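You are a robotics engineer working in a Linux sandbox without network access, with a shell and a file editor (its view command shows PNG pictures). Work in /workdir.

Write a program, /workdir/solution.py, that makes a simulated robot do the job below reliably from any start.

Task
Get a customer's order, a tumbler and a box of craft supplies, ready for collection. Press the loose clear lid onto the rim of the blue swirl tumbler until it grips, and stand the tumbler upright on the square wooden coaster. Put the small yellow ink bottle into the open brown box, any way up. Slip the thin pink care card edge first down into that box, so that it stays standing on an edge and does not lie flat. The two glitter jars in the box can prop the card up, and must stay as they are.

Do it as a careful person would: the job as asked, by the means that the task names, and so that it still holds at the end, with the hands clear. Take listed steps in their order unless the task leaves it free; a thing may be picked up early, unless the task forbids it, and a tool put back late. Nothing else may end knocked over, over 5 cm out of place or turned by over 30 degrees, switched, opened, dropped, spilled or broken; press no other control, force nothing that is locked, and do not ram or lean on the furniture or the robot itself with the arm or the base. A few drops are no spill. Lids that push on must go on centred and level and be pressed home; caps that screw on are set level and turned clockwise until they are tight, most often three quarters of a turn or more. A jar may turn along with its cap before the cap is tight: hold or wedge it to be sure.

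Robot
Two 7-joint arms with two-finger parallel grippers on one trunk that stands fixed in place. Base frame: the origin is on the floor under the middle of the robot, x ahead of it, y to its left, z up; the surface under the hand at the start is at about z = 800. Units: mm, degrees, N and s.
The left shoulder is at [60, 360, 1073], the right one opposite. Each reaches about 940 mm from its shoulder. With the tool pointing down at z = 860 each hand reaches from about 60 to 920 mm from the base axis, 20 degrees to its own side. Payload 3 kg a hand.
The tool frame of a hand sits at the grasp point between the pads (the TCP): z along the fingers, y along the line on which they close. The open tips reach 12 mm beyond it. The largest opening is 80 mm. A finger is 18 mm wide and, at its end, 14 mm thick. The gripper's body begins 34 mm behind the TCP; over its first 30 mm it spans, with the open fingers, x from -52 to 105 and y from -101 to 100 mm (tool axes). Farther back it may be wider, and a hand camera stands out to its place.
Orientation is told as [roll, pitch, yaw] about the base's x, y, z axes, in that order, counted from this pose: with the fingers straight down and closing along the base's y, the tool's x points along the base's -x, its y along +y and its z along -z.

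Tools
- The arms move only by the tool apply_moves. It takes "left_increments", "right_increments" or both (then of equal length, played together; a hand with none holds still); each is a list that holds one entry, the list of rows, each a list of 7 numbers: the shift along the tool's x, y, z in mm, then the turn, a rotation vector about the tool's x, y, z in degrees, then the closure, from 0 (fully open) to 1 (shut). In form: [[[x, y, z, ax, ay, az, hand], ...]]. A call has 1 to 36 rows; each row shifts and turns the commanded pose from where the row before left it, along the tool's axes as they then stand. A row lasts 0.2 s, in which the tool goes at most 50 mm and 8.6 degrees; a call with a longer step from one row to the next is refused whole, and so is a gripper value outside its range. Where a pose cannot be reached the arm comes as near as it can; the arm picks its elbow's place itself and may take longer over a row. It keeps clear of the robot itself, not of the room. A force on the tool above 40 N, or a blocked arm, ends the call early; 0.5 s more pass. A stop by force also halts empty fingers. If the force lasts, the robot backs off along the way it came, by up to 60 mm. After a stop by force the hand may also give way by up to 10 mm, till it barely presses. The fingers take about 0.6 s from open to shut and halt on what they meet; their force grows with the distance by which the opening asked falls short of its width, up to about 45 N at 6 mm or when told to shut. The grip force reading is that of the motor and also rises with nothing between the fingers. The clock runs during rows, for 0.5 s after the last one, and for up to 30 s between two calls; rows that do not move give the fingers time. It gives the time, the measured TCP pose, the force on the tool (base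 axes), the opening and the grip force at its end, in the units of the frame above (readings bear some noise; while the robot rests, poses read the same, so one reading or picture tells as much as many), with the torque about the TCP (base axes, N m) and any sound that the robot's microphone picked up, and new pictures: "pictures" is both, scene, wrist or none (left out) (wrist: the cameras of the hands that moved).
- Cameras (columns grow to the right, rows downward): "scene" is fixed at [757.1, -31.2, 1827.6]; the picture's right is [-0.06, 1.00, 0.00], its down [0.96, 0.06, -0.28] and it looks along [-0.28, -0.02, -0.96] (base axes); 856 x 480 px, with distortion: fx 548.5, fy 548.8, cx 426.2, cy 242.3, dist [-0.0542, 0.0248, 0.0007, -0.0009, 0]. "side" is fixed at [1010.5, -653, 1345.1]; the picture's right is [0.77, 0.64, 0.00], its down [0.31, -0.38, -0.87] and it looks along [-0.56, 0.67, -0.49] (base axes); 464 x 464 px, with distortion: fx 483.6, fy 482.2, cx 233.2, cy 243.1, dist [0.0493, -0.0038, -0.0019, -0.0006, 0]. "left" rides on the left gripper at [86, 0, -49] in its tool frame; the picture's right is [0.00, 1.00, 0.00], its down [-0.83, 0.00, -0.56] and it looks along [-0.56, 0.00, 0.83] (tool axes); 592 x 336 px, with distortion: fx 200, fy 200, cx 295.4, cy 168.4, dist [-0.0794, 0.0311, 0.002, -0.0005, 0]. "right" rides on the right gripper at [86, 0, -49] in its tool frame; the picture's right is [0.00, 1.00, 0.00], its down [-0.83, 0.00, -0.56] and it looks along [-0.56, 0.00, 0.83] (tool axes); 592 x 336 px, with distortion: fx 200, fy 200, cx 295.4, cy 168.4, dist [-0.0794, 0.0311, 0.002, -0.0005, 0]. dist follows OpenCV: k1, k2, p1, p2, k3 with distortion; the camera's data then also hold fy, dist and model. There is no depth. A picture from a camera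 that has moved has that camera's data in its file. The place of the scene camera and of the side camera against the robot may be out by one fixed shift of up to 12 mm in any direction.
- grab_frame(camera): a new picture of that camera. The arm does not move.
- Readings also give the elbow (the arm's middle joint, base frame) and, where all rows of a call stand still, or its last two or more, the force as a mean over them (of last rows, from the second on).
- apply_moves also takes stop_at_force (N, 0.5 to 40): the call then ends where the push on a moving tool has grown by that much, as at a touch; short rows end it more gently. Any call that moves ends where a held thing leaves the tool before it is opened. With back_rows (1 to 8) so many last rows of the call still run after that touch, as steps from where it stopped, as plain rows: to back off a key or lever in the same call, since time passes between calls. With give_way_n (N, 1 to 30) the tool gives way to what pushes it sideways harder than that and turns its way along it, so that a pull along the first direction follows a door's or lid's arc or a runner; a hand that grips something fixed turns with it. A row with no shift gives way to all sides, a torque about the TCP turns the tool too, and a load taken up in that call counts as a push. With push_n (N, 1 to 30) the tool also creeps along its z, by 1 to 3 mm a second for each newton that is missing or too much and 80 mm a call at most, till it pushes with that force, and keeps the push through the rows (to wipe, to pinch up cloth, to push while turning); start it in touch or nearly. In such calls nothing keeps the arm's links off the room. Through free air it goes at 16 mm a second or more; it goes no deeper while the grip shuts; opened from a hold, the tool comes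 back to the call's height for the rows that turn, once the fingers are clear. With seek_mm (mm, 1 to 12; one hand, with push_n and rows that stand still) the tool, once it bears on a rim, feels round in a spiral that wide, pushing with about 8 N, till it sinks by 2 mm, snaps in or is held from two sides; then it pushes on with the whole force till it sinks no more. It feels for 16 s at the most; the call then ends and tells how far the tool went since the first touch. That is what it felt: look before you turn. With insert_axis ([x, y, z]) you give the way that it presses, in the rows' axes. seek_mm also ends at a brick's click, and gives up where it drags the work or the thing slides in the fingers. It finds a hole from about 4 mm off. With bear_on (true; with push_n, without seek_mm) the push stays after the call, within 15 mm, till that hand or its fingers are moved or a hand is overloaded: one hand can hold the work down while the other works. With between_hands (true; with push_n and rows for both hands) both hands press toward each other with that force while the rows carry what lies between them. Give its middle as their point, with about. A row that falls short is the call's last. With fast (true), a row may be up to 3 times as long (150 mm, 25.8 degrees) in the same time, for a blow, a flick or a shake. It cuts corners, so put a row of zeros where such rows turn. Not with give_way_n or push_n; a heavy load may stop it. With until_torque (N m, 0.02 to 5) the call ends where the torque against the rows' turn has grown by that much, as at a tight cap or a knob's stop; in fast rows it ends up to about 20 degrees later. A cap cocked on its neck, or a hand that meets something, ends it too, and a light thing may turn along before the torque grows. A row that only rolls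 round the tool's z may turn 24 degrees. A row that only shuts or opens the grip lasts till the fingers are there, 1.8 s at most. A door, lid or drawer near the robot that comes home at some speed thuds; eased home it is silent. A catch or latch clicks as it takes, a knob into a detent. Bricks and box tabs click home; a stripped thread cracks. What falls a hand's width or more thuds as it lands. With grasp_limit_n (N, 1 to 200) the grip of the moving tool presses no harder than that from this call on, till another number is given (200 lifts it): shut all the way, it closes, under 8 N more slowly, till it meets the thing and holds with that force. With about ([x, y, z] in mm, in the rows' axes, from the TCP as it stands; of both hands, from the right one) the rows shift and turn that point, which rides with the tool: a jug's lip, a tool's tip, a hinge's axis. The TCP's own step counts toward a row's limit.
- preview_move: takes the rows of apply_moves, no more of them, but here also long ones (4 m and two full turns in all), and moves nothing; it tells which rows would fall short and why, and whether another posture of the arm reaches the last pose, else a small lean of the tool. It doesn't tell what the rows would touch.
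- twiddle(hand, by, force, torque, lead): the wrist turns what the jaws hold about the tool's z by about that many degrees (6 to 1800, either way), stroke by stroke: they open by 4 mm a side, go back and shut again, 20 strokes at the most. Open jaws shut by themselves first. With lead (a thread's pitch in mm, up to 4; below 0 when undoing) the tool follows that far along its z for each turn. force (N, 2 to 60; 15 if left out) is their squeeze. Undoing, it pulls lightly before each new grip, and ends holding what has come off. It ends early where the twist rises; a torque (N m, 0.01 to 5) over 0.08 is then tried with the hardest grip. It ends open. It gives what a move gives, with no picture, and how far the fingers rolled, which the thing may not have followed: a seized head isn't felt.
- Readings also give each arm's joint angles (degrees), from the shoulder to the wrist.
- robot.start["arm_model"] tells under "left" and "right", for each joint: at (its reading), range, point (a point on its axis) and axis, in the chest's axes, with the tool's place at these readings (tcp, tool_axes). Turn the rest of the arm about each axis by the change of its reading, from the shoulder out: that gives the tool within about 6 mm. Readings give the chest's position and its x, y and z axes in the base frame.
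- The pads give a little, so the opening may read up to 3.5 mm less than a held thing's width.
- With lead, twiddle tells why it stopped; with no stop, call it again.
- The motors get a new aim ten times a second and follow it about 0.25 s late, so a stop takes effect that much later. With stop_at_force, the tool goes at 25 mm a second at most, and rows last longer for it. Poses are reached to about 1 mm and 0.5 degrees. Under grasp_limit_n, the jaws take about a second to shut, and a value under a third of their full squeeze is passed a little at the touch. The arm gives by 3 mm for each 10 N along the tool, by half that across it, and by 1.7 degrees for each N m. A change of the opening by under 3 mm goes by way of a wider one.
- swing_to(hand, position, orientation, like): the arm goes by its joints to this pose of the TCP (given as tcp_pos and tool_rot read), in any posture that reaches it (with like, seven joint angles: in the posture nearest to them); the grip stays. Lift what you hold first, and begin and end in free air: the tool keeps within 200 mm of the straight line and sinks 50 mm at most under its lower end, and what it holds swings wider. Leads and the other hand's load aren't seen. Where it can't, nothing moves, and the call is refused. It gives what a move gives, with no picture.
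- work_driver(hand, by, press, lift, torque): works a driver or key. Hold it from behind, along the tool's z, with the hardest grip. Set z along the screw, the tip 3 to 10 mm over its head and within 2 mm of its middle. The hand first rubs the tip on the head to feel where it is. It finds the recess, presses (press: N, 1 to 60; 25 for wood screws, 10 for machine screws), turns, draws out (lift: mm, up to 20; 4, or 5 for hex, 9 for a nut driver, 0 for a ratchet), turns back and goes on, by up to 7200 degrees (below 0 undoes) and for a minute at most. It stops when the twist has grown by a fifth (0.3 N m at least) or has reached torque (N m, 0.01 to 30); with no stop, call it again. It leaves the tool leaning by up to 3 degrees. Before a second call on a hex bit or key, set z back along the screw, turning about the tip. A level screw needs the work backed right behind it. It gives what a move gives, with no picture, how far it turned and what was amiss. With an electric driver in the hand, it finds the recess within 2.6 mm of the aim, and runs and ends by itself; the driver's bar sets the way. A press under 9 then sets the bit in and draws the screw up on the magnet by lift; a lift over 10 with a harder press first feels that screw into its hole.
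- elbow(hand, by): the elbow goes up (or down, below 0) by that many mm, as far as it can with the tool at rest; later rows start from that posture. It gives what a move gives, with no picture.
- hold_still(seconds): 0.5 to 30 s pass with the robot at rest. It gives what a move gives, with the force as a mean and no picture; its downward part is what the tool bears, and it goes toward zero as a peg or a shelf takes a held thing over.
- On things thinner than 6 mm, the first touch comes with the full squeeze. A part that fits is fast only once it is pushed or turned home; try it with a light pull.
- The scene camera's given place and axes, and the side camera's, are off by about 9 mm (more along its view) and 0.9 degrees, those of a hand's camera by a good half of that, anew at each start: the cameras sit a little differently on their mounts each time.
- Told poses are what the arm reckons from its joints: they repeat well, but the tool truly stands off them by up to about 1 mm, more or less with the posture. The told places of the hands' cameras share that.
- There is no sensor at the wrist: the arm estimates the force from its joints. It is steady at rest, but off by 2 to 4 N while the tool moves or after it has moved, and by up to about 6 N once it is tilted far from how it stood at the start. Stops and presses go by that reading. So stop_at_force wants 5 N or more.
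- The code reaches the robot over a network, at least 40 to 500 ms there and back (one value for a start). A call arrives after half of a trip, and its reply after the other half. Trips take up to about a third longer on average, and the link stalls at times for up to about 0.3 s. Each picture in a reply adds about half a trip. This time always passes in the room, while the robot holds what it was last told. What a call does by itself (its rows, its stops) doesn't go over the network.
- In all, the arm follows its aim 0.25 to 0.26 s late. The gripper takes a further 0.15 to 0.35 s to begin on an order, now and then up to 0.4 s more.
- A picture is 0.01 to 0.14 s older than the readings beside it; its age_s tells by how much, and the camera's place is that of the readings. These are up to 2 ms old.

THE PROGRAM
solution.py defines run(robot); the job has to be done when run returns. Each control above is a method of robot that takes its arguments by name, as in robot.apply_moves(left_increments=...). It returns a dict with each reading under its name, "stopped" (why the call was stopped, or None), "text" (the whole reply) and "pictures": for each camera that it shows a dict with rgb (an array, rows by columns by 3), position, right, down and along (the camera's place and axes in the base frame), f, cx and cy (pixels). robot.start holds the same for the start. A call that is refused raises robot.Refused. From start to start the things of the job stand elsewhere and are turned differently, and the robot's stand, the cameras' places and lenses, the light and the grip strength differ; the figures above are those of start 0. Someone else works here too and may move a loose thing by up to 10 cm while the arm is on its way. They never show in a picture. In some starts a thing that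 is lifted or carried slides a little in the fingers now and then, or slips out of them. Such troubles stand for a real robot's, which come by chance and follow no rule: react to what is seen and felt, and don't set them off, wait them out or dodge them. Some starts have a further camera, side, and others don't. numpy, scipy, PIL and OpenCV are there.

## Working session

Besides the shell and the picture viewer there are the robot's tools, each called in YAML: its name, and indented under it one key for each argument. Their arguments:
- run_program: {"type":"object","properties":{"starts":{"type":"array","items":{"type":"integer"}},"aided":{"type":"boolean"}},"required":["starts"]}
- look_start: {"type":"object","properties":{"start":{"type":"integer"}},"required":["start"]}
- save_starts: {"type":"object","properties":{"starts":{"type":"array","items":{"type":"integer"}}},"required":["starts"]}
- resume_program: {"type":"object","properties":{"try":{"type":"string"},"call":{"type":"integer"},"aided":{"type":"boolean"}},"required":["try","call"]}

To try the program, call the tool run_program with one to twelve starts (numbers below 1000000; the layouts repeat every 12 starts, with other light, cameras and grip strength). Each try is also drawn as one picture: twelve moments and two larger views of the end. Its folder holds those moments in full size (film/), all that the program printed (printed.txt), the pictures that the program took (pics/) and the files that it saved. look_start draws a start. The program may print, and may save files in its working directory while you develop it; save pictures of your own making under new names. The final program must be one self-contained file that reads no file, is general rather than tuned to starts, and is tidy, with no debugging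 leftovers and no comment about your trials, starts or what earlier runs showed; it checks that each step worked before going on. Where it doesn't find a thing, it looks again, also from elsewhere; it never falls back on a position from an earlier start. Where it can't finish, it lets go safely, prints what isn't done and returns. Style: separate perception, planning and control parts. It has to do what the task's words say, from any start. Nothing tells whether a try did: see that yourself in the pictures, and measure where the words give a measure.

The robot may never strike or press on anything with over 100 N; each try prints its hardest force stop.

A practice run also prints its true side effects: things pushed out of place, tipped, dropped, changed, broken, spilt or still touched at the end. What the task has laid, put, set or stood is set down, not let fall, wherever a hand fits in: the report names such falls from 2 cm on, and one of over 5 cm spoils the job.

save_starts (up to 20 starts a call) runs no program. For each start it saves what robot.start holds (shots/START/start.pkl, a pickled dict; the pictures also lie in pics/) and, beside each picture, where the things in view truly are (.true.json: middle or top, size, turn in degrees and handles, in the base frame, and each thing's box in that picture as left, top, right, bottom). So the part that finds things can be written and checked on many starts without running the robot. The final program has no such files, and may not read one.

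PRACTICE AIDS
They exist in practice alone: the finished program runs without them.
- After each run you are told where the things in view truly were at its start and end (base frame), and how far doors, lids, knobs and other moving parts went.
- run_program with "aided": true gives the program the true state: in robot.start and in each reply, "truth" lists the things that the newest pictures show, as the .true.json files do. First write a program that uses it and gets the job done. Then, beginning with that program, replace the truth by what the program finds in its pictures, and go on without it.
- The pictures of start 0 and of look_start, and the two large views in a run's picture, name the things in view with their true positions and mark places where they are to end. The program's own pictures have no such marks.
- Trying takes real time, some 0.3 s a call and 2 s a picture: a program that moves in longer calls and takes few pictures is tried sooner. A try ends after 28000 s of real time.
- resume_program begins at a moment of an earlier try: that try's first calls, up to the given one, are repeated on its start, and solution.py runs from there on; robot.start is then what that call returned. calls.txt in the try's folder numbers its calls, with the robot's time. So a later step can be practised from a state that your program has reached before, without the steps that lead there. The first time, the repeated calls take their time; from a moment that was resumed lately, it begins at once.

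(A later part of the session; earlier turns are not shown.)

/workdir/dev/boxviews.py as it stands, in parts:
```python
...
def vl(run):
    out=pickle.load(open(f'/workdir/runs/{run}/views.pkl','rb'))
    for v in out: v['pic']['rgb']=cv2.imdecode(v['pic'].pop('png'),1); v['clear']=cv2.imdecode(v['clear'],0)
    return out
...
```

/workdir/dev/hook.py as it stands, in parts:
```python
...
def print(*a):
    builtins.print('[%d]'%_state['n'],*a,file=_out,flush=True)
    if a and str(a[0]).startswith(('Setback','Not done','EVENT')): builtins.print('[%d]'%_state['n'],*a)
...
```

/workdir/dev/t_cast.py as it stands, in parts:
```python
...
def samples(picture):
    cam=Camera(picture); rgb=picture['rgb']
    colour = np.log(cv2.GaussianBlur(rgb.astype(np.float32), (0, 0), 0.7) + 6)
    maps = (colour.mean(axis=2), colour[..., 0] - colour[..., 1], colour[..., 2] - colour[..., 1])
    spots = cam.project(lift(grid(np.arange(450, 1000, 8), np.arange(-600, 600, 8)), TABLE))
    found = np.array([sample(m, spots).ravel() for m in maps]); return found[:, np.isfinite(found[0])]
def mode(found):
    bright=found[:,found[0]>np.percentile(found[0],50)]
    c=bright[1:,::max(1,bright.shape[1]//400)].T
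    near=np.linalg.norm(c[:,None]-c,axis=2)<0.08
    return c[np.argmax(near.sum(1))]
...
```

```bash
cd /workdir/dev; cat src/30_planning.py src/32_visits.py
```

```text
# ----------------------------------------------------------------------------------------------
# Planning
# ----------------------------------------------------------------------------------------------

def box_points(x, y, z, spacing=18.0):
    """Points on the surface of the box that spans the three ranges."""
    ticks = [np.linspace(a, b, int(np.ceil((b - a) / spacing)) + 1) for a, b in (x, y, z)]
    points = grid(*ticks)
    surface = np.ones(points.shape[:3], bool)
    surface[1:-1, 1:-1, 1:-1] = False
    return points[surface]


OPEN = 80.0  # the widest opening
FINGERTIP = 12.3  # beyond the grasp point
GRIPPER_BODY = np.vstack([box_points((-22, 22), (-101, 101), (-64, -34)),
                          box_points((-32, 32), (-104, 104), (-100, -64)),
                          box_points((-52, -22), (-22, 22), (-80, -34)),
                          box_points((62, 108), (-24, 24), (-85, -34))])


class ArmModel:
    """Kinematics and rough shape of one arm."""

    def __init__(self, start, side):
        model, chest = start["arm_model"][side], np.array(start["chest position"])
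        self.zero = np.array(model["at"])
        self.low, self.high = np.array(model["range"], float).T
        self.low[3] = 30.0  # the elbow is stretched out here
        self.points = np.array(model["point"]) + chest
        self.shoulder = self.points[0, :2]
        self.axes = np.array(model["axis"]) / np.linalg.norm(model["axis"], axis=1)[:, None]
        self.cross = np.array([np.cross(np.eye(3), axis) for axis in self.axes])
        self.tcp = np.array(model["tcp"]) + chest
        self.tool = np.array(model["tool_axes"]).T
        self.mirror = 1.0 if side == "right" else -1.0

    def forward(self, joints):
        """The tool's place and axes, and a point on each joint's axis and its direction."""
        angles = np.radians(joints - self.zero)[:, None, None]
        turns = (np.eye(3) + np.sin(angles) * self.cross
                 + (1 - np.cos(angles)) * self.cross @ self.cross)
        rotation, shift, points, axes = np.eye(3), np.zeros(3), [], []
        for turn, point, axis in zip(turns, self.points, self.axes):
            points.append(rotation @ point + shift)
            axes.append(rotation @ axis)
            rotation = rotation @ turn
            shift = points[-1] - rotation @ point
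        return rotation @ self.tcp + shift, rotation @ self.tool, np.array(points), np.array(axes)

    def solve(self, pose, joints, rounds=12):
        """The nearby joint angles that give the pose, or None."""
        wanted = tool_axes(pose)
        for _ in range(rounds):
            tcp, tool, points, axes = self.forward(joints)
            error = np.r_[(pose[:3] - tcp) / 300, Rotation.from_matrix(wanted @ tool.T).as_rotvec()]
            if np.linalg.norm(error) < 3e-3:
                return joints
            jacobian = np.vstack([np.cross(axes, tcp - points).T / 300, axes.T])
            change = jacobian.T @ np.linalg.solve(jacobian @ jacobian.T + 1e-3 * np.eye(6), error)
            change = np.degrees(change)
            joints = joints + change * min(1.0, 20 / np.abs(change).max())
        return None

    def may_reach(self, pose):
        """A quick test that rules out poses that are plainly too far off."""
        axis = tool_axes(pose)[:, 2]
        offset = pose[:3] - 207 * axis - self.points[0]
        along = offset @ axis
        return np.hypot(along, np.sqrt(offset @ offset - along ** 2) - 88) < 712

    def has_slack(self, joints, margin=8.0):
        return joints is not None and min((joints - self.low).min(),
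                                          (self.high - joints).min()) > margin

    def balls(self, joints):
        """Centres and radii of balls that cover the arm from the elbow to the gripper."""
        tcp, tool, points, axes = self.forward(joints)
        elbow, wrist = points[3], points[5]
        forearm, inward = axes[4] * self.mirror, axes[5] * self.mirror
        balls = [(tcp - tool[:, 2] * back, 52) for back in (135, 170, 207, 240)]
        balls += [(tcp - tool[:, 2] * 128 + tool[:, 1] * across, 34) for across in (-55, 55)]
        balls += [(wrist, 60), (wrist + inward * 70, 60), (elbow, 95)]
        balls += [(wrist - forearm * back + inward * out, radius)
                  for back, out, radius in ((70, 90, 45), (140, 70, 55), (210, 20, 70),
                                            (290, 0, 70))]
        return np.array([b[0] for b in balls]), np.array([b[1] for b in balls], float)


@dataclass
class Block:
    """An upright obstacle: a rectangle, widened all round by radius, up to the height top."""
    xy: np.ndarray
    top: float
    half: tuple = (0.0, 0.0)
    radius: float = 0.0
    yaw: float = 0.0

    def gaps(self, points):
        beyond = np.abs((points[:, :2] - self.xy) @ turn_matrix(self.yaw)) - self.half
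        side = (np.linalg.norm(np.maximum(beyond, 0), axis=1)
                + np.minimum(beyond.max(axis=1), 0) - self.radius)
        above = points[:, 2] - self.top
        return (np.hypot(np.maximum(side, 0), np.maximum(above, 0))
                + np.minimum(np.maximum(side, above), 0))


def least_gap(points, obstacles, radii=0.0):
    return min([np.inf] + [(obstacle.gaps(points) - radii).min() for obstacle in obstacles])


def gripper_gap(pose, obstacles):
    return least_gap(GRIPPER_BODY @ tool_axes(pose).T + pose[:3], obstacles)


def finger_gap(pose, opening, obstacles):
    fingers = box_points((-9, 9), (-opening / 2 - 24, opening / 2 + 24), (-20, FINGERTIP))
    return least_gap(fingers @ tool_axes(pose).T + pose[:3], obstacles)


def rehearse(model, joints, route, obstacles):
    """The least room that the arm has along the route; minus infinity if it cannot follow it."""
    room = np.inf
    for start, goal in zip(route, route[1:]):
        for pose in between(start, goal, 60, 20):
            joints = model.solve(pose, joints)
            if not model.has_slack(joints):
                return -np.inf
            centres, radii = model.balls(joints)
            room = min(room, gripper_gap(pose, obstacles), least_gap(centres, obstacles, radii))
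    return room


def route_over(start, goal, blocks, hang):
    """The way up, across and down for a hand whose load hangs down that far."""
    change = np.abs(goal - start)
    if np.hypot(*change[:2]) < 20 and change[3:].max() < 5:
        return [goal]
    line = lift(np.linspace(start[:2], goal[:2], 12), TABLE)
    height = hang + max([CLUTTER] + [b.top + 15 for b in blocks if b.gaps(line).min() < 140])
    return [at_height(start, max(height, start[2])), at_height(goal, max(height, goal[2])), goal]


def choose(options, blocks, wanted=20.0, last_hang=0.0):
    """Of the options (a hand and the poses that it is to visit), the first that leaves the wanted
    room all the way, or else the roomiest. On its last leg the hand has a load that hangs down
    by last_hang."""
    best, most = None, 3.0
    for hand, stops in options:
        if min(gripper_gap(stop, blocks) for stop in stops) <= most:
            continue
        if not all(hand.model.may_reach(stop) for stop in stops):
            continue
        if any(distance(stop, end) < 12 for stop in stops for end in hand.dead_ends):
            continue
        route = [hand.pose]
        for stop in stops:
            hang = max(hand.hang(), last_hang * (stop is stops[-1]))
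            route += route_over(route[-1], stop, blocks, hang)
        room = rehearse(hand.model, hand.joints, route, blocks)
        if room >= wanted:
            return hand, stops
        if room > most + 1:
            best, most = (hand, stops), room
    if best is None:
        raise Setback("no way to reach the place was found")
    return best


def grip_pose(point, yaw, pitch=0.0, roll=0.0, ahead=0.0):
    """The pose at which the point lies on the tool's axis, that far ahead of the grasp point."""
    return backed(make_pose(point, point[2], yaw, pitch, roll), ahead)


def windings(yaw, period=360.0):
    """The yaws within the wrist's range that are the same as this one, the least wound first."""
    yaws = wrap(yaw, period) + period * np.arange(-15, 16)
    return sorted(yaws[np.abs(yaws) < 230], key=abs)


def stances(hands, *pitch_groups):
    """Hands, yaws and pitches with which to take hold of a round thing, the plainest first."""
    return [(hand, yaw, pitch) for pitches in pitch_groups for hand in hands
            for pitch in pitches for yaw in windings(0.0, 15.0) if abs(yaw) <= 180]


# Joint angles that suit a hand that is parked, points down, lies on its side, or points ahead
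PARKED_POSTURE = np.array([-4.0, -34, -7, 132, -4, 82, -10])
DOWN_POSTURE = np.array([15.0, 10, 5, 100, 0, 75, -60])
LEVEL_POSTURE = np.array([40.0, 40, 10, 145, -110, 100, 90])
AHEAD_POSTURE = np.array([25.0, -12, 6, 135, -117, 54, -48])


# Each of the following gives options for choose. Where a hand works on a thing, its first pose is
# the one from which it looks at it.

def vantages(hands, shape, place, turn=0.0, up=0.0):
    """Poses from which a hand's camera sees the thing well: a box across its long side, a wall
    from some way off, other things from above."""
    back, above = {WALL: (80, 55), RAISED_WALL: (80, 55), RIM: (0, 110)}.get(shape, (0, 160))
    yaws = np.add(place[2] + 90, [0, 15, -15]) if shape is BOX else [0, 30, -30, 60, -60]
    for pitch, hand, more, yaw in itertools.product((0, -20, -40), hands, (0, 90, 180), yaws):
        yaw = wrap(yaw, 180) + turn
        point = lift(place[:2] - back * heading(yaw), shape.top)
        pose = grip_pose(point, yaw, pitch, ahead=above + up + more)
        if pose[2] > CLUTTER + hand.hang() - 20:
            yield hand, [pose]


def circuit_poses(hand, xy, yaw, z):
    """Poses over a thing, about that yaw and height, for measuring the camera's mount."""
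    for up, back, turn in itertools.product((0, 50, 110), (0, 30, -30), (0, 20, -20)):
        yield hand, [make_pose(xy + back * heading(yaw + turn), z + up, yaw + turn)]


def lid_visits(hands, top, goal):
    """Look, grasp the brim with the very fingertips, and bring the lid's top to the goal. As a
    last resort the grasp is off the middle, which keeps the hand farther from a neighbour."""
    def grip(point, yaw, pitch, off):
        return grip_pose(point - lift(off * heading(yaw), BRIM / 2), yaw, pitch, ahead=9.5)

    for hand, yaw, pitch in stances(hands, (0,), (10, -10), (20, -20), (35,)):
        grasp = grip(top, yaw, pitch, 0)
        yield hand, [raised(grasp, 130), grasp, grip(goal, yaw, pitch, 0)]
    for hand, yaw, pitch in stances(hands, (-20,)):
        grasp = grip(top, yaw, pitch, 8)
        for last in (0, 45, -45, 90, -90):
            yield hand, [raised(grasp, 130), grasp, grip(goal, last, pitch, 8)]


def closing_along(options, stop, angle):
    """Those options in which the fingers close along that heading at the given stop."""
    return (option for option in options if abs(wrap(option[1][stop][5] + 90 - angle, 180)) < 10)


def lid_entry(seat, rim):
    """The poses that bring a lid home: it is tilted so that one side of its plug dips into the
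    rim, pushed against the wall there, levelled, and centred."""
    yaw, pitch = seat[5], seat[4]
    brink = rim[:2] + heading(yaw) * RIM.radius
    toe = (lift(brink, RIM.top - PLUG) - seat[:3]) @ tool_axes(seat)
    poses = []
    for ahead, height, tilt in ((-7, 20, 13), (-7, 7, 13), (-7, -3, 13), (5, -3, 13), (5.5, -4, 0),
                                (0, -5.5, 0)):
        pose = make_pose(brink + heading(yaw) * ahead, RIM.top + height, yaw, pitch + tilt)
        poses.append(shifted(pose, -tool_axes(pose) @ toe))
    return poses


def press_visits(hands, rim):
    """Touch the middle of the lid on the tumbler with shut fingers."""
    top = lift(rim[:2], RIM.top + BRIM)
    for hand, yaw, pitch in [(hands[0], hands[0].pose[5], 0)] + stances(hands, (0,), (15, -15)):
        yield hand, [grip_pose(top, yaw, pitch, ahead=FINGERTIP)]


def top_grasps(hands, wall, place, coaster):
    """Look, grasp the tumbler from above, just under its lid, and stand it on the coaster."""
    onto_coaster = lift(coaster[:2] - place[:2], COASTER.top - wall.low)
    for hand, yaw, pitch in stances(hands, (0,), (10, -10)):
        grasp = grip_pose(lift(place[:2], wall.top - (11 if pitch else 16)), yaw, pitch,
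                          ahead=5 if pitch else 0)
        look = shifted(grasp, lift(-80 * heading(yaw), 70))
        yield hand, [look, grasp, shifted(grasp, onto_coaster)]


def side_grasps(hands, wall, place, coaster):
    """The same with the hand pointing ahead, its camera on top, which reaches farther."""
    for hand, aside in itertools.product(hands, (40, 30, 50)):
        first, last = (bearing(hand.model.shoulder, xy) + (aside - 180) * hand.outward
                       for xy in (place, coaster))
        grasp = grip_pose(lift(place[:2], wall.top - 22), first, 90, ahead=6)
        stand = grip_pose(lift(coaster[:2], RAISED_WALL.top - 22), last, 90, ahead=6)
        yield hand, [raised(backed(grasp, 120), 15), grasp, stand]


def bottle_visits(hand, bottle, yaw, blocks):
    """Look, and grasp the bottle's cap, at that yaw if it can be."""
    for _, yaw, _ in [(hand, yaw, 0)] + stances([hand], (0,)):
        grasp = make_pose(bottle, CAP.top - 6, yaw)
        if finger_gap(grasp, 50, blocks) > 3:
            yield hand, [raised(grasp, 100), grasp]


def laying_visits(hands, bottle, spot):
    """Look, grasp the fallen bottle from above, and lay it down on a free spot with its cap
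    pointing ahead and outward, which suits the wrist."""
    aim = 45 * np.sign(spot[1])
    for along, hand, yaw in itertools.product((-18, -34, 19), hands, windings(bottle[2], 180)):
        grasp = make_pose(bottle[:2] + along * heading(bottle[2]), TABLE + 16, yaw)
        for last in windings(yaw + aim - bottle[2]):
            laid = make_pose(spot + (along + 20) * heading(aim), grasp[2], last)
            yield hand, [raised(grasp, 140), grasp, laid]


def righting_visits(hands, bottle):
    """Look, grasp the fallen bottle's cap with the tool leaning over the nozzle, and stand the
    bottle up by leaning the tool the other way."""
    cap = bottle[:2] + 21 * heading(bottle[2])
    for hand, yaw in itertools.product(hands, windings(bottle[2])):
        for last in sorted(windings(0.0, 30.0), key=lambda last: abs(last - yaw)):
            yield hand, [make_pose(cap, TABLE + 160, yaw),
                         grip_pose(lift(cap, TABLE + 14), yaw, 40, ahead=5),
                         grip_pose(lift(cap, CAP.top - 3), last, -45, ahead=5)]


def berth_visits(hands, box):
    """Stand the bottle in an end of the box, the fingers closing across the box."""
    ends = [box[:2] + heading(box[2]) * side * (BOX.half[0] - 30) for side in (-1, 1)]
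    for hand in hands:
        for end in sorted(ends, key=lambda xy: distance(xy, hand.model.shoulder)):
            for yaw in windings(box[2], 180):
                yield hand, [make_pose(end, CAP.top - 6 + BOX_FLOOR - TABLE, yaw)]


# How far inside the table's edge a thing's middle lies when it is pinched there, and how far
# ahead of the grasp point it then is
OVERHUNG = {CARD: 25.0, LID: 10.0}
PINCH_AHEAD = {CARD: 49.5, LID: 29.0}
INSIDE = 75.0  # how far inside the edge the card is turned


def pinch_route(hand, shape, place):
    """The way by which a hand on its side comes to pinch a thing that overhangs the table."""
    pinch = grip_pose(lift(place[:2], (TABLE + shape.top) / 2), place[2] - 90 * hand.outward,
                      roll=90 * hand.outward, ahead=PINCH_AHEAD[shape])
    return [raised(backed(pinch, 50), 150), backed(pinch, 50), pinch]


def plan_pinch(hands, shape, xy, edge, blocks):
    """The hand that is to pinch the thing, and the thing's place at the table's edge for that."""
    table = Block(edge.point + heading(edge.inward) * 1000, TABLE, (1000, 2000), yaw=edge.inward)
    abreast = edge.at_depth(xy, OVERHUNG[shape])
    asides = sorted(range(-420, 421, 30), key=abs)
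    for hand, aside, slant in itertools.product(hands, asides, (20, 28, 12)):
        place = np.r_[abreast + heading(edge.inward + 90) * aside,
                      edge.inward + slant * hand.outward]
        route = pinch_route(hand, shape, place)
        last = [route[-1]] + [rolled(route[-1], 180)] * (shape is LID)
        if (not 100 < place[1] * hand.outward < 320
                or min(gripper_gap(pose, [table]) for pose in last) < 8
                or least_gap(shape.corners(place), blocks) < 15):
            continue
        joints = hand.model.solve(route[0], LEVEL_POSTURE, rounds=40)
        if hand.model.has_slack(joints, 12) and rehearse(hand.model, joints, route, blocks) > 25:
            return hand, place
    raise Setback(f"there is no room at the table's edge to take the {shape.name}")


def next_slide(card, goal, edge):
    """Where to slide the card next on its way to the goal, and whether it is to turn on the way;
    None once it is there. It is only turned while it lies wholly on the table, near the edge."""
    askew = abs(wrap(goal[2] - card[2], 180))
    astray = abs((goal - card)[:2] @ heading(edge.inward + 90))
    depth = edge.depth(card[:2])
    if askew < 8:
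        return None if astray < 15 and abs(depth - OVERHUNG[CARD]) < 3 else (goal, False)
    return np.r_[edge.at_depth(goal[:2], INSIDE), goal[2]], -13 < depth - INSIDE < 20


def slide_visits(hand, card, goal, turning, edge):
    """Look, set both fingertips on the card, and slide it: spread along it, so that it turns with
    them, or close together across it. Near the edge they bear on the half that has the table
    under it."""
    turn = 1.08 * wrap(goal[2] - card[2], 180) * turning  # the card lags a little
    inward = heading(edge.inward + wrap(card[2] - edge.inward, 180))
    near_edge = min(edge.depth(goal[:2]), edge.depth(card[:2])) < 50
    offset = inward * (25 if near_edge else 0)
    along, across = windings(card[2] + 90, 180), windings(card[2], 180)
    for yaw in along if turning else across + windings(card[2], 15):
        start = make_pose(card[:2] + offset, CARD.top + FINGERTIP, yaw)
        yield hand, [raised(start, 110), start, make_pose(goal[:2] + offset, start[2], yaw + turn)]


def slot_visits(hand, box, jars, bottle, corners):
    """Slip the card down between the jars and a long wall, on the side away from the bottle and
    leaning a little, till its lowest corner is just over the floor."""
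    middle = box[:2] + heading(box[2]) * ((np.mean(jars, axis=0) - box[:2]) @ heading(box[2]))
    sides = sorted((heading(box[2] + turn) for turn in (90, -90)), key=lambda side: side[0])
    if bottle is not None:
        sides.sort(key=lambda side: distance(bottle, middle + 35 * side) < 65)
    lowest = corners[np.argmax(corners[:, 2])]
    foot = [lowest[0] - CARD.half[1] * np.sign(lowest[0] - corners[:, 0].mean()), 0, lowest[2]]
    for side, lean, yaw in itertools.product(sides, (6.0, -6.0), windings(box[2], 180)):
        roll = lean * np.sign(side @ heading(yaw + 90))
        slot = make_pose(middle + side * (34.5 + 0.75 * lean), BOX_FLOOR + 12, yaw, roll=roll)
        slot = shifted(slot, -tool_axes(slot) @ foot)
        yield hand, [backed(slot, 105), slot]
```

```bash
cd /workdir/dev; cat src/40_control.py; cat hook.py build.sh exp.sh boxviews.py t_cast.py t_cast2.py t_sur.py t_pink2.py data.py
```

```text
# ----------------------------------------------------------------------------------------------
# Control
# ----------------------------------------------------------------------------------------------

@dataclass
class Load:
    """A thing in a hand."""
    name: str
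    grasp: np.ndarray  # the pose in which it was taken
    corners: np.ndarray  # in the tool's axes


class Hand:
    """One arm with its gripper and camera, and their newest readings."""

    def __init__(self, robot, side):
        self.robot, self.side = robot, side
        self.outward = 1.0 if side == "left" else -1.0
        self.model = ArmModel(robot.start, side)
        self.mount = None  # of the camera, once measured
        self.opening = OPEN  # as last asked for
        self.load = None
        self.sounds = ""
        self.dead_ends = []  # poses on the way down to which it has met something
        self.read(robot.start, 0.0)

    def read(self, reply, near_yaw):
        self.pose = read_pose(reply[self.side + "_tcp_pos"], reply[self.side + "_tool_rot"],
                              near_yaw)
        self.joints = np.array(reply[self.side + "_joint angles"])
        self.width = reply[self.side + "_width"]
        self.force = np.array(reply[self.side + "_force"])
        self.sounds += str(reply.get("heard") or "")
        self.stopped = reply["stopped"]
        if self.load and ("left the tool" in str(self.stopped) or not self.holds(self.load.name)):
            name, self.load = self.load.name, None
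            raise Slip(name, self.pose[:2])

    def holds(self, name):
        least, most = GRIP_WIDTHS[name]
        return least <= self.width <= most

    def hang(self):
        """How far the hand, with its load, reaches down from the grasp point."""
        if not self.load:
            return 50.0
        return max(-(self.load.corners @ tool_axes(self.pose)[2]).min(), 25.0)

    def upright(self):
        return np.hypot(*self.pose[3:5]) < 60

    def command(self, control, near_yaw, **arguments):
        try:
            reply = control(**arguments)
        except self.robot.Refused as refusal:
            raise Setback(f"a move of the {self.side} arm was refused: {refusal}") from refusal
        self.read(reply, near_yaw)

    def play(self, poses, **options):
        """One call through the poses."""
        rows = []
        for start, goal in zip([self.pose] + poses, poses):
            axes = tool_axes(start)
            turn = Rotation.from_matrix(axes.T @ tool_axes(goal)).as_rotvec(degrees=True)
            rows.append(np.r_[axes.T @ (goal - start)[:3], turn, 1 - self.opening / OPEN].tolist())
        self.command(self.robot.apply_moves, (self.pose[5] + poses[-1][5]) / 2,
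                     **{self.side + "_increments": [rows]}, **options)

    def follow(self, route, step=40.0, turn=7.0, **options):
        """Moves through the route's poses. Tells whether nothing stopped it."""
        poses = []
        for goal in route:
            poses += between(poses[-1] if poses else self.pose, goal, step, turn)
        for i in range(0, len(poses), 30):
            self.play(poses[i:i + 30], **options)
            if self.stopped:
                return False
        return True

    def move(self, *route, step=40.0, **options):
        """Moves through free air."""
        if not self.follow(route, step, **options):
            raise Setback(f"the {self.side} hand has met something")
        if distance(self.pose[:3], route[-1][:3]) > 12:
            raise Setback(f"the {self.side} hand did not get where it should")

    def settle(self, pose, within=1.0):
        """Moves to a pose close by and trims what is left over."""
        self.move(pose, step=15)
        for _ in range(3):
            left = pose - self.pose
            if np.hypot(*left[:2]) > within or np.abs(left[3:]).max() > 0.4:
                self.play([self.pose + 0.7 * left])

    def lower(self, by, force=6.0, step=3.0):
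        """Goes straight down until it meets something. Tells whether it did."""
        return not self.follow([raised(self.pose, -by)], step, stop_at_force=force)

    def come_down_to(self, grasp):
        """Tells whether the open fingers got down to the grasp without meeting anything."""
        for above in (22, 0):
            self.settle(at_height(grasp, self.pose[2]), within=0.4)
            if self.lower(self.pose[2] - grasp[2] - above, force=8, step=4):
                self.dead_ends.append(grasp)
                return False
        self.settle(grasp, within=0.4)
        return True

    def rise(self, by, step=20.0):
        self.move(raised(self.pose, by), step=step)

    def swing(self, pose, like):
        """Goes to the pose by the joints, into the posture nearest to like."""
        angles = attitude(pose).as_euler("xyz", degrees=True)
        self.command(self.robot.swing_to, pose[5], hand=self.side, position=pose[:3].tolist(),
                     orientation=angles.tolist(), like=like.tolist())
        if self.stopped:
            raise Setback(f"the {self.side} hand has met something")

    def open(self, opening=OPEN):
        self.opening, self.load = opening, None
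        self.play([self.pose])

    def let_go(self, opening):
        """Opens and draws back; sideways first if the fingers are left with little room, so that
        they do not catch under a brim."""
        tight = self.load is not None and opening - self.width < 15 and self.upright()
        self.open(opening)
        if tight:
            self.follow([shifted(self.pose, 45 * tool_axes(self.pose)[:, 0])], step=8)
        self.follow([backed(self.pose, 70)], step=15)

    def take(self, name, corners, force=200.0):
        """Shuts the fingers on the thing with these corners."""
        self.opening = 0.0
        self.play([self.pose], grasp_limit_n=force)
        self.play([self.pose] * 2)
        if not self.holds(name):
            raise Setback(f"the {self.side} hand did not get hold of the {name}")
        self.load = Load(name, self.pose, (corners - self.pose[:3]) @ tool_axes(self.pose))

    def picture(self):
        """A picture taken once the hand has come to rest."""
        self.play([self.pose])
        return self.robot.grab_frame(camera=self.side)["pictures"][self.side]

    def view(self, picture=None):
        """What the hand's camera sees, but for the hand itself and its load."""
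        view = View(picture or self.picture(), self.mount)
        self.hide_fingers(view)
        if self.load:
            self.hide(view, self.load.corners)
        return view

    def hide(self, view, points):
        view.hide(points @ tool_axes(self.pose).T + self.pose[:3])

    def hide_fingers(self, view):
        inner, slack = self.width / 2, 7.0 if self.mount is None else 2.5
        self.hide(view, box_points((-30, 24), (-100, 100), (-40, -33), 200))
        tip = box_points((-9 - slack, 9 + slack), (inner - slack, inner + 15 + slack),
                         (-6, 12 + slack), 50)
        root = box_points((-12, 12 + slack), (inner - slack, inner + 28 + slack), (-34, -30), 50)
        for sign in (-1, 1):
            self.hide(view, np.vstack([tip, root]) * [1, sign, 1])


# ---- development hook ----
import pickle, traceback, builtins
np.set_printoptions(precision=1, suppress=True, linewidth=200)
_NAMES={'blue swirl tumbler':'tumbler','tumbler lid':'lid','wooden coaster':'coaster','yellow ink bottle':'bottle','packing box':'box','care card':'card'}
_out=open('trace.txt','w'); _true={}; _state={'n':0}; _views=[]
def print(*a):
    builtins.print('[%d]'%_state['n'],*a,file=_out,flush=True)
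    if a and str(a[0]).startswith(('Setback','Not done','EVENT')): builtins.print('[%d]'%_state['n'],*a)
class _Spy:
    def __init__(s,robot): s._r=robot; s.start=robot.start; s.Refused=robot.Refused; s.last=robot.start; s.see(robot.start,'start'); s.rel={}
    def see(s,r,name):
        if 'left_tcp_pos' in r: s.last=r
        for t in r.get('truth',[]):
            if t['name'] in _NAMES and 'centre' in t:
                k=_NAMES[t['name']]; now=np.array([*t['centre'],t['yaw'],t['tilt']],float); old=_true.get(k); _true[k]=now
                if old is not None and (distance(old[:3],now[:3])>1.5 or abs(wrap(old[3]-now[3]))>2 or abs(old[4]-now[4])>1):
                    rel=''
                    for side in ('left','right'):
                        p=np.r_[s.last[side+'_tcp_pos'],s.last[side+'_tool_rot']]
                        if distance(p[:3],now[:3])<130: rel+=f" in {side} {(now[:3]-p[:3])@tool_axes(p)} w {s.last[side+'_width']}"
                    print('      true',k,now,rel)
                    if distance(old[:2],now[:2])>25 and abs(old[2]-now[2])<2 and all(distance(s.last[side+'_tcp_pos'],now[:3])>40 and s.last[side+'_width']>75 or s.last[side+'_tcp_pos'][2]>now[2]+20 and s.last[side+'_width']>25 and k!='tumbler' for side in ('left','right')): print('EVENT moved',k,old,now,rel)
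        if r.get('stopped') or r.get('heard'): print('      ',name,'stopped:',r.get('stopped'),'heard:',r.get('heard'))
        if r.get('heard') not in (None,'snap') or 'leaves' in str(r.get('stopped')) or 'left the' in str(r.get('stopped')): print('EVENT',r.get('heard'),r.get('stopped'))
        if 'out of reach' in r.get('text',''): print('EVENT out of reach')
    def __getattr__(s,name):
        f=getattr(s._r,name)
        def call(**kw):
            r=f(**kw); _state['n']+=1; s.see(r,name)
            if 'seek_mm' in kw: print([l for l in r['text'].split('\n') if not l.startswith(('left','right','chest','time'))])
            return r
        return call
def _keep(view,shape,last,**k):
    p=dict(view.camera.picture); p['png']=cv2.imencode('.png',p.pop('rgb'))[1]
    _views.append(dict(n=_state['n'],shape=shape.name,cue=shape.cue,pic=p,last=last,true=dict(_true),clear=cv2.imencode('.png',view.clear)[1],position=view.camera.position,axes=view.camera.axes,**k))
_sight=Bench.sight
def _sight2(self,view,name):
    shape=self.shapes[name]; last=self.places[name].copy(); r=_sight(self,view,name); t=_true.get(name)
    print('   see',name,shape.cue,shape.top,None if r is None else (r.place, 'q %.2f'%r.quality,'err',None if t is None else r.place[:2]-t[:2]))
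    _keep(view,shape,last)
    return r
Bench.sight=_sight2
_refit=refit
def refit(view,shape,place):
    last=place.copy(); r=_refit(view,shape,place); t=_true.get(shape.name)
    print('   refit',shape.name,r.place-last, 'q %.2f shown %.2f borne %.2f'%(r.quality,r.shown,r.borne_out),'err',None if t is None else r.place[:2]-t[:2])
    _keep(view,shape,last,refit=True)
    return r
_pick=Bench.pick_out
def _pick2(self,name,views,least):
    r=_pick(self,name,views,least); t=_true.get(name)
    if name in self.dropped or not r:
        print('   pick',name,len(views),r and (self.shapes[name].cue,self.shapes[name].top,self.places[name]),'true',t)
        for v in (views if len(views)==3 else views[-1:]): _keep(v,self.shapes[name],None,search=True)
    return r
Bench.pick_out=_pick2
_travel=Bench.travel
def _travel2(self,hand,pose,*a,**k):
    _travel(self,hand,pose,*a,**k); print('   at',hand.side,hand.pose,hand.joints.round())
Bench.travel=_travel2
_run=run
def run(robot):
    try: _run(_Spy(robot))
    finally:
        print('END',{k:v for k,v in _true.items()}); pickle.dump(_views,open('views.pkl','wb'))
#!/bin/bash
cd /workdir
if [ "$1" = final ]; then cat dev/src/*.py | grep -v '# DBG$' > solution.py; else cat dev/src/*.py dev/hook.py > solution.py; fi
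python -m py_compile solution.py && wc -l solution.py; rm -rf __pycache__
#!/bin/bash
cd /workdir; cat dev/src/*.py $1 dev/hook.py > solution.py; python -m py_compile solution.py; rm -rf __pycache__
from load import *
import sys
def vl(run):
    out=pickle.load(open(f'/workdir/runs/{run}/views.pkl','rb'))
    for v in out: v['pic']['rgb']=cv2.imdecode(v['pic'].pop('png'),1); v['clear']=cv2.imdecode(v['clear'],0)
    return out
def mk(v):
    w=View(v['pic']); w.camera.position=v['position']; w.camera.axes=v['axes']; w.camera.doubt=1.0; w.clear=v['clear'].copy(); return w
def tile(ims,cols,out='/workdir/dev/m.png'):
    while len(ims)%cols: ims.append(np.zeros_like(ims[0]))
    cv2.imwrite(out,np.vstack([np.hstack(ims[i:i+cols]) for i in range(0,len(ims),cols)])[...,::-1])
if __name__=='__main__':
    ims=[]
    for run,idx in (('023_start41',(2,-1)),('023_start34',(-1,)),('023_start36',(-1,))):
        V=[v for v in vl(run) if v['shape']=='box' and not v.get('refit')]
        for i in idx: ims.append(cv2.resize(V[i]['pic']['rgb'][30:230,146:446],None,fx=2,fy=2,interpolation=cv2.INTER_CUBIC))
    tile(ims,2)
from load import *
from scipy.ndimage import gaussian_filter
def samples(picture):
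    cam=Camera(picture); rgb=picture['rgb']
    colour = np.log(cv2.GaussianBlur(rgb.astype(np.float32), (0, 0), 0.7) + 6)
    maps = (colour.mean(axis=2), colour[..., 0] - colour[..., 1], colour[..., 2] - colour[..., 1])
    spots = cam.project(lift(grid(np.arange(450, 1000, 8), np.arange(-600, 600, 8)), TABLE))
    found = np.array([sample(m, spots).ravel() for m in maps]); return found[:, np.isfinite(found[0])]
def mode(found):
    bright=found[:,found[0]>np.percentile(found[0],50)]
    c=bright[1:,::max(1,bright.shape[1]//400)].T
    near=np.linalg.norm(c[:,None]-c,axis=2)<0.08
    return c[np.argmax(near.sum(1))]
if __name__=='__main__':
    R=[]
    for s,d in starts():
        for k in ('left','right','scene'):
            p=d['pictures'][k]; f=samples(p)
            if f.shape[1]<200: print('few',s,k); continue
            m=mode(f); g=f[:,np.hypot(f[1]-m[0],f[2]-m[1])<0.15]; g=g[:,g[0]>np.percentile(g[0],40)]
            im=p['rgb'].astype(np.float32).mean(2); noise=np.median(np.abs(im-cv2.blur(im,(3,3))))
            R.append((s,k,*m,np.exp(np.median(g[0])),(p['rgb'].max(2)>=254).mean(),noise))
    A=np.array([r[2:] for r in R]); print(np.percentile(A,[0,1,5,25,50,75,95,99,100],axis=0))
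    ims=[]
    D=dict(starts())
    for col,sg in ((0,1),(0,-1),(1,1),(1,-1),(2,1),(2,-1),(3,-1),(4,-1)):
        for i in np.argsort(sg*A[:,col])[:2]:
            print(R[i][:2],A[i]); ims.append(cv2.resize(D[R[i][0]]['pictures'][R[i][1]]['rgb'],(400,227),interpolation=cv2.INTER_AREA))
    montage(ims,4)
from boxviews import *
from t_cast import samples,mode
p=pic('/workdir/runs/036_start72/pics/000_right.png') if os.path.exists('/workdir/runs/036_start72/pics/000_right.png') else None
if p: print('72 start',mode(samples(p)))
worst=[]; n=0
for f in sorted(glob.glob('/workdir/runs/0[23]*/views.pkl')):
    run=f.split('/')[3]; M={}
    for v in vl(run):
        f=samples(v['pic'])
        if f.shape[1]<200: print('few',run,v['n']); continue
        M.setdefault(round(v['pic']['cx'],1),[]).append((mode(f),v['n'],v['shape'])); n+=1
    for k,L in M.items():
        med=np.median([l[0] for l in L],0)
        if np.hypot(*med)>0.18: print(run,k,med)
        worst+=[(round(distance(l[0],med),2),run,l[1],l[2]) for l in L]
worst.sort(reverse=True); print(n,worst[:12])
from load import *
import time
bad=[]; R={}
for s,d in starts():
    T=LAY[s%12]; t0=time.time()
    V=[View(d['pictures'][k]) for k in ('left','right','scene')]; line=''
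    for shape in (RIM,LID,COASTER,CARD,BOX,CAP):
        A=agreed(V,shape); true=T[shape.name][:2]
        good=[a for a in A if distance(a[1].place[:2],true)<40]; other=[a for a in A if distance(a[1].place[:2],true)>=40]
        line+=' %s %.2f/%.2f(%2.0f)'%(shape.name[:4],good[0][0] if good else 0,other[0][0] if other else 0,distance(good[0][1].place[:2],true) if good else -1)
        if other and other[0][0]>.3: line+=str(other[0][1].place[:2].round())
    print(s,line,'%.1fs'%(time.time()-t0))
from boxviews import *
CUES['pink2']=lambda v: ramp(v.red + v.blue, 0.05, 0.5)*ramp(v.light,-2.0,-1.5)
res={}
for f in sorted(glob.glob('/workdir/runs/0[23]*/views.pkl')):
    run=f.split('/')[3]
    try: V=[v for v in vl(run) if v['shape']=='box' and not v.get('refit') and not v.get('search') and v['last'] is not None]
    except Exception as e: continue
    for v in V:
        t=v['true']
        if 'box' not in t or 'card' not in t or 'bottle' not in t: continue
        w=mk(v); box=np.r_[t['box'][:2],-90]
        opening = grid(*(np.arange(5 - half, half - 4) for half in BOX.half))
        cells = box[:2] + opening @ turn_matrix(box[2]).T
        for cue,name in (('pink','card'),('pink2','card'),('ink','bottle')):
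            patch = cv2.blur(np.nan_to_num(w.cue_at(cue, lift(cells, BOX.top))), (9, 9))
            inside=abs(t[name][0]-box[0])<50 and abs(t[name][1]-box[1])<125 and t[name][2]<880
            res.setdefault((cue,bool(inside)),[]).append((round(float(patch.max()),2),int((patch>0.3).sum()),run))
for k,r in sorted(res.items()):
    r.sort(key=lambda e:(e[1],e[0])); print(k,len(r),r[:5] if k[1] else r[-5:])
import os,pickle,glob,cv2,numpy as np
def logs():
    for f in sorted(glob.glob('/workdir/runs/01[234]_start*/log.pkl')):
        L=pickle.load(open(f,'rb'))
        for e in L: e['pic']['rgb']=cv2.imdecode(e['png'],1)
        yield int(f.split('start')[1].split('/')[0]),L
def montage(ims,cols,path='/workdir/dev/m.png',W=None):
    if W: ims=[cv2.resize(i,(W,int(i.shape[0]*W/i.shape[1])),interpolation=cv2.INTER_AREA if W<i.shape[1] else cv2.INTER_CUBIC) for i in ims]
    H=max(i.shape[0] for i in ims); W=max(i.shape[1] for i in ims)
    ims=[cv2.copyMakeBorder(i if i.ndim==3 else cv2.cvtColor(i,cv2.COLOR_GRAY2RGB),0,H-i.shape[0],0,W-i.shape[1],0) for i in ims]
    while len(ims)%cols: ims.append(np.zeros_like(ims[0]))
    cv2.imwrite(path,np.vstack([np.hstack(ims[i:i+cols]) for i in range(0,len(ims),cols)])[...,::-1])
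import json
NAMES={'blue swirl tumbler':'tumbler','tumbler lid':'lid','wooden coaster':'coaster','yellow ink bottle':'bottle','packing box':'box','care card':'card'}
def layouts():
    out={}
    for s in range(20):
        d=out.setdefault(s%12,{})
        for f in glob.glob(f'/workdir/shots/{s}/pics/*.true.json'):
            for t in json.load(open(f))['things']:
                if t['name'] in NAMES: d[NAMES[t['name']]]=(*t['centre'][:2],t['yaw'])
    for d in out.values(): d['lid']=(d['box'][0]-160,d['box'][1]-100,0)
    return out
def starts():
    for s in sorted(int(d) for d in os.listdir('/workdir/shots')): yield s,pickle.load(open(f'/workdir/shots/{s}/start.pkl','rb'))
```

```bash
cd /workdir/dev; cat > t_cast3.py <<'E'
from boxviews import *
from t_cast import samples,mode
def old(found):
    tint = np.hypot(found[1], found[2])
    grey = found[:, tint <= max(0.3, np.percentile(tint, 20))]
    return np.median(grey[:, grey[0] >= np.percentile(grey[0], 40)], axis=1)
def new(found):
    m=mode(found)
    grey=found[:,np.hypot(found[1]-m[0],found[2]-m[1])<0.3]
    return np.median(grey[:, grey[0] >= np.percentile(grey[0], 40)], axis=1)
worst=[]; n=0
for f in sorted(glob.glob('/workdir/runs/0[23]*/views.pkl')):
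    run=f.split('/')[3]
    if run.endswith('72'): continue
    for v in vl(run):
        f=samples(v['pic'])
        if f.shape[1]<200: print('few',run,v['n']); continue
        n+=1; worst.append((round(float(np.abs(old(f)-new(f)).max()),3),run,v['n'],v['shape'],old(f).round(2),new(f).round(2)))
worst.sort(key=lambda e:-e[0]); print(n); 
for w in worst[:10]: print(w)
for v in vl('036_start72')[:30]:
    f=samples(v['pic']); print(v['n'],v['shape'],old(f).round(2),new(f).round(2))
E
python t_cast3.py 2>&1 | tail -50; cat load.py
```

```text
2330
(0.027, '036_start70', 240, 'card', array([ 4.99,  0.13, -0.08], dtype=float32), array([ 4.97,  0.13, -0.08], dtype=float32))
(0.027, '036_start70', 268, 'card', array([ 4.96,  0.13, -0.08], dtype=float32), array([ 4.93,  0.13, -0.08], dtype=float32))
(0.026, '036_start70', 243, 'card', array([ 4.95,  0.13, -0.08], dtype=float32), array([ 4.92,  0.13, -0.08], dtype=float32))
(0.026, '036_start70', 254, 'card', array([ 5.02,  0.13, -0.08], dtype=float32), array([ 4.99,  0.13, -0.08], dtype=float32))
(0.024, '023_start34', 153, 'card', array([ 5.16,  0.08, -0.06], dtype=float32), array([ 5.13,  0.08, -0.06], dtype=float32))
(0.024, '036_start73', 196, 'card', array([ 4.84,  0.03, -0.08], dtype=float32), array([ 4.82,  0.03, -0.08], dtype=float32))
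(0.022, '026_start57', 326, 'box', array([ 4.98,  0.16, -0.11], dtype=float32), array([ 4.96,  0.16, -0.11], dtype=float32))
(0.022, '036_start70', 257, 'card', array([ 5.05,  0.13, -0.08], dtype=float32), array([ 5.03,  0.13, -0.08], dtype=float32))
(0.021, '022_start34', 107, 'box', array([ 5.02,  0.08, -0.06], dtype=float32), array([ 5.  ,  0.08, -0.06], dtype=float32))
(0.021, '025_start36', 199, 'card', array([ 4.98,  0.1 , -0.06], dtype=float32), array([ 4.96,  0.1 , -0.06], dtype=float32))
9 bottle [ 4.62 -0.3   0.12] [ 4.97 -0.44  0.24]
9 bottle [ 4.86  0.04 -0.05] [ 4.86  0.04 -0.05]
9 bottle [ 5.02 -0.01  0.03] [ 5.02 -0.01  0.03]
12 tumbler [ 4.58 -0.29  0.09] [ 4.96 -0.44  0.24]
15 tumbler [ 4.47 -0.32  0.13] [ 4.99 -0.46  0.27]
18 tumbler [ 4.67 -0.31  0.06] [ 5.   -0.42  0.23]
21 tumbler [ 4.78 -0.34  0.21] [ 5.02 -0.44  0.25]
27 card [ 4.9   0.04 -0.05] [ 4.9   0.04 -0.05]
30 card [ 4.86  0.04 -0.05] [ 4.86  0.04 -0.05]
33 card [ 4.88 -0.01 -0.01] [ 4.88 -0.01 -0.01]
36 card [ 4.87 -0.   -0.02] [ 4.87 -0.   -0.02]
42 box [ 4.39 -0.23 -0.07] [ 4.98 -0.41  0.22]
45 box [ 4.53 -0.25  0.02] [ 5.01 -0.41  0.23]
48 box [ 4.51 -0.26 -0.03] [ 4.92 -0.45  0.26]
57 box [ 4.57 -0.3   0.11] [ 4.92 -0.44  0.24]
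57 box [ 4.94  0.04 -0.05] [ 4.94  0.04 -0.05]
57 box [ 5.02 -0.01  0.03] [ 5.02 -0.01  0.03]
60 box [ 4.87  0.04 -0.04] [ 4.87  0.04 -0.04]
65 box [ 4.62 -0.32  0.15] [ 5.04 -0.42  0.24]
70 box [ 4.93  0.03 -0.04] [ 4.93  0.03 -0.04]
75 box [ 4.64 -0.31  0.08] [ 5.01 -0.45  0.25]
84 box [ 4.89  0.02 -0.06] [ 4.89  0.02 -0.06]
90 lid [ 4.07 -0.2  -0.09] [ 4.88 -0.45  0.26]
93 lid [ 4.54 -0.25  0.  ] [ 4.98 -0.41  0.23]
96 lid [ 4.45 -0.24 -0.05] [ 4.94 -0.45  0.25]
103 box [ 4.81  0.03 -0.06] [ 4.81  0.03 -0.06]
110 lid [ 4.62 -0.3   0.11] [ 4.97 -0.44  0.24]
110 lid [ 4.87  0.04 -0.05] [ 4.86  0.04 -0.05]
110 lid [ 5.02 -0.01  0.03] [ 5.02 -0.01  0.03]
113 lid [ 4.88  0.04 -0.04] [ 4.88  0.04 -0.04]
from data import *
import os
for f in sorted(glob.glob('/workdir/dev/src/*.py')): exec(compile(open(f).read(),f,'exec'))
np.set_printoptions(precision=2,suppress=True,linewidth=200)
LAY=layouts()
def draw(v,shape,place,im=None,col=(0,255,0)):
    im=v.camera.picture['rgb'].copy() if im is None else im
    p,n=shape.outline(np.array(place,float),48); z=np.where(np.sum(n*(v.camera.position[:2]-p),1)>0,shape.low,shape.top)
    for u in v.camera.project(lift(p,z)): cv2.circle(im,tuple(np.int32(np.round(u))),0,col,1)
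    return im
def pic(path):
    d=json.load(open(path[:-4]+'.json')); d['rgb']=cv2.imread(path)[...,::-1].copy(); return d
```

```bash
cd /workdir; awk -F'[][]' '$2>=135 && $2<=260' runs/036_start66/trace.txt | cut -c1-220 | head -120; ls runs/036_start66
```

```text
[144]       true bottle [620. 240. 863.   0.   0.]  in left [-0.1 -0.1 20.4] w 21.8
[145]       true bottle [ 499.  233.  816. -104.   91.] 
[145]        apply_moves stopped: stopped in row 8 (left hand): the held thing left the tool; the commanded pose is now the measured one heard: thud
[145] EVENT thud stopped in row 8 (left hand): the held thing left the tool; the commanded pose is now the measured one
[145] Setback: the bottle has slipped out of the hand.
[150]    at right [ 699.8   -1.9 1045.5   -0.2   -0.    -0.2] [ 14.  38.  23.  69. -15.  75.  36.]
[152]    see box brown 888.0 (array([699.2,  -0.2, -90.1]), 'q 1.00', 'err', array([-0.8, -0.2]))
[153]    at right [ 759.7  -60.3 1047.5   -0.1    0.1   -0.1] [ 12.  46.  21.  55. -15.  81.  29.]
[158]    at left [ 759.2   58.7 1047.9   -0.2    0.2    0. ] [ 13.  46.  19.  54. -13.  81.  28.]
[167]    pick bottle 3 False true [ 499.  233.  816. -104.   91.]
[168]    at left [ 629.3  281.4 1099.9   -0.1    0.1   -0.1] [ -7.   4.  15. 110.  -1.  67.   8.]
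[170]    pick bottle 4 False true [ 499.  233.  816. -104.   91.]
[171]    at left [ 629.6  160.7 1099.6    0.3    0.     0. ] [  0.   9.  20. 103.  -4.  68.  22.]
[173]    pick bottle 5 False true [ 499.  233.  816. -104.   91.]
[174]    at left [ 429.8  150.4 1098.9    0.1   -0.4    0.1] [  4. -25.  23. 138.  10.  65.  21.]
[176]    pick bottle 6 False true [ 499.  233.  816. -104.   91.]
[179]    at right [ 430.2 -200.5 1099.8   -0.3   -0.1   -0.1] [ -7. -30.  27. 141.  14.  67.  11.]
[181]    pick bottle 7 False true [ 499.  233.  816. -104.   91.]
[184]    at left [ 600.1  379.1 1100.2   -0.3    0.2  -60.1] [  5.  -2.  -7. 117.  -0.  66. -62.]
[186]    pick bottle 8 False true [ 499.  233.  816. -104.   91.]
[189]    at right [ 599.9 -420.8 1101.1   -0.3    0.    60. ] [ -8.  -2.   1. 117.  -0.  65. -66.]
[191]    pick bottle 9 False true [ 499.  233.  816. -104.   91.]
[194]    at left [ 658.7   99.  1100.5   -0.3   -0.3 -140. ] [  20.   18.    5.   90.   -1.   72. -116.]
[196]    pick bottle 10 False true [ 499.  233.  816. -104.   91.]
[199]    at right [ 660.1 -220.1 1098.9    0.5   -0.3  140.1] [   6.   11.    8.  100.   -2.   70. -126.]
[201]    pick bottle 11 False true [ 499.  233.  816. -104.   91.]
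[201]    pick bottle 11 False true [ 499.  233.  816. -104.   91.]
[201] Setback: the bottle is nowhere to be seen.
[204]    at right [ 700.    -0.6 1047.3    0.1    0.1    0.1] [30. 36. -1. 69.  1. 74. 29.]
[206]    see box brown 888.0 (array([699.6,  -0. , -90.1]), 'q 1.00', 'err', array([-0.4, -0. ]))
[207]    at right [ 758.7  -60.1 1047.8    0.     0.    -0.4] [24. 44. -2. 56.  2. 80. 23.]
[212]    at left [ 760.5   60.6 1044.6    0.1    0.4   -0.2] [16. 46. 12. 54. -9. 81. 26.]
[221]    pick bottle 3 False true [ 499.  233.  816. -104.   91.]
[222]    at left [ 629.9  280.3 1101.1   -0.1   -0.2   -0.1] [  2.   3.   6. 110.  -0.  66.   8.]
[224]    pick bottle 4 False true [ 499.  233.  816. -104.   91.]
[225]    at left [ 629.6  162.1 1100.5   -0.3    0.     0. ] [  8.   8.  12. 104.  -2.  68.  20.]
[227]    pick bottle 5 False true [ 499.  233.  816. -104.   91.]
[228]    at left [ 429.9  149.8 1100.5    0.2    0.1   -0. ] [ 13. -23.  15. 138.   6.  65.  24.]
[230]    pick bottle 6 False true [ 499.  233.  816. -104.   91.]
[233]    at right [ 429.9 -199.1 1100.4    0.1   -0.    -0.1] [ 19. -27.   4. 141.   2.  65.  22.]
[235]    pick bottle 7 False true [ 499.  233.  816. -104.   91.]
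[238]    at left [ 600.3  380.2 1100.    -0.3   -0.1  -60.1] [ 14.  -2. -16. 117.  -0.  66. -62.]
[240]    pick bottle 8 False true [ 499.  233.  816. -104.   91.]
[243]    at right [ 599.6 -420.  1099.     0.3    0.4   60.1] [ 21.  -2. -27. 116.  -1.  66. -66.]
[245]    pick bottle 9 False true [ 499.  233.  816. -104.   91.]
[248]    at left [ 661.2   99.8 1100.2   -0.2   -0.1 -139.9] [  25.   18.   -2.   90.    1.   72. -117.]
[250]    pick bottle 10 False true [ 499.  233.  816. -104.   91.]
[253]    at right [ 659.8 -218.6 1100.2    0.1   -0.1  140.1] [  34.   12.  -22.  100.    5.   69. -130.]
[255]    pick bottle 11 False true [ 499.  233.  816. -104.   91.]
[255]    pick bottle 11 False true [ 499.  233.  816. -104.   91.]
[255] Setback: the bottle is nowhere to be seen.
[260]    at left [ 697.4   -0.6 1043.7    0.5    0.1   -0.3] [23. 37. 10. 70. -7. 74. 32.]
calls.txt
film
film.png
pics
printed.txt
solution.py
trace.txt
views.pkl
```

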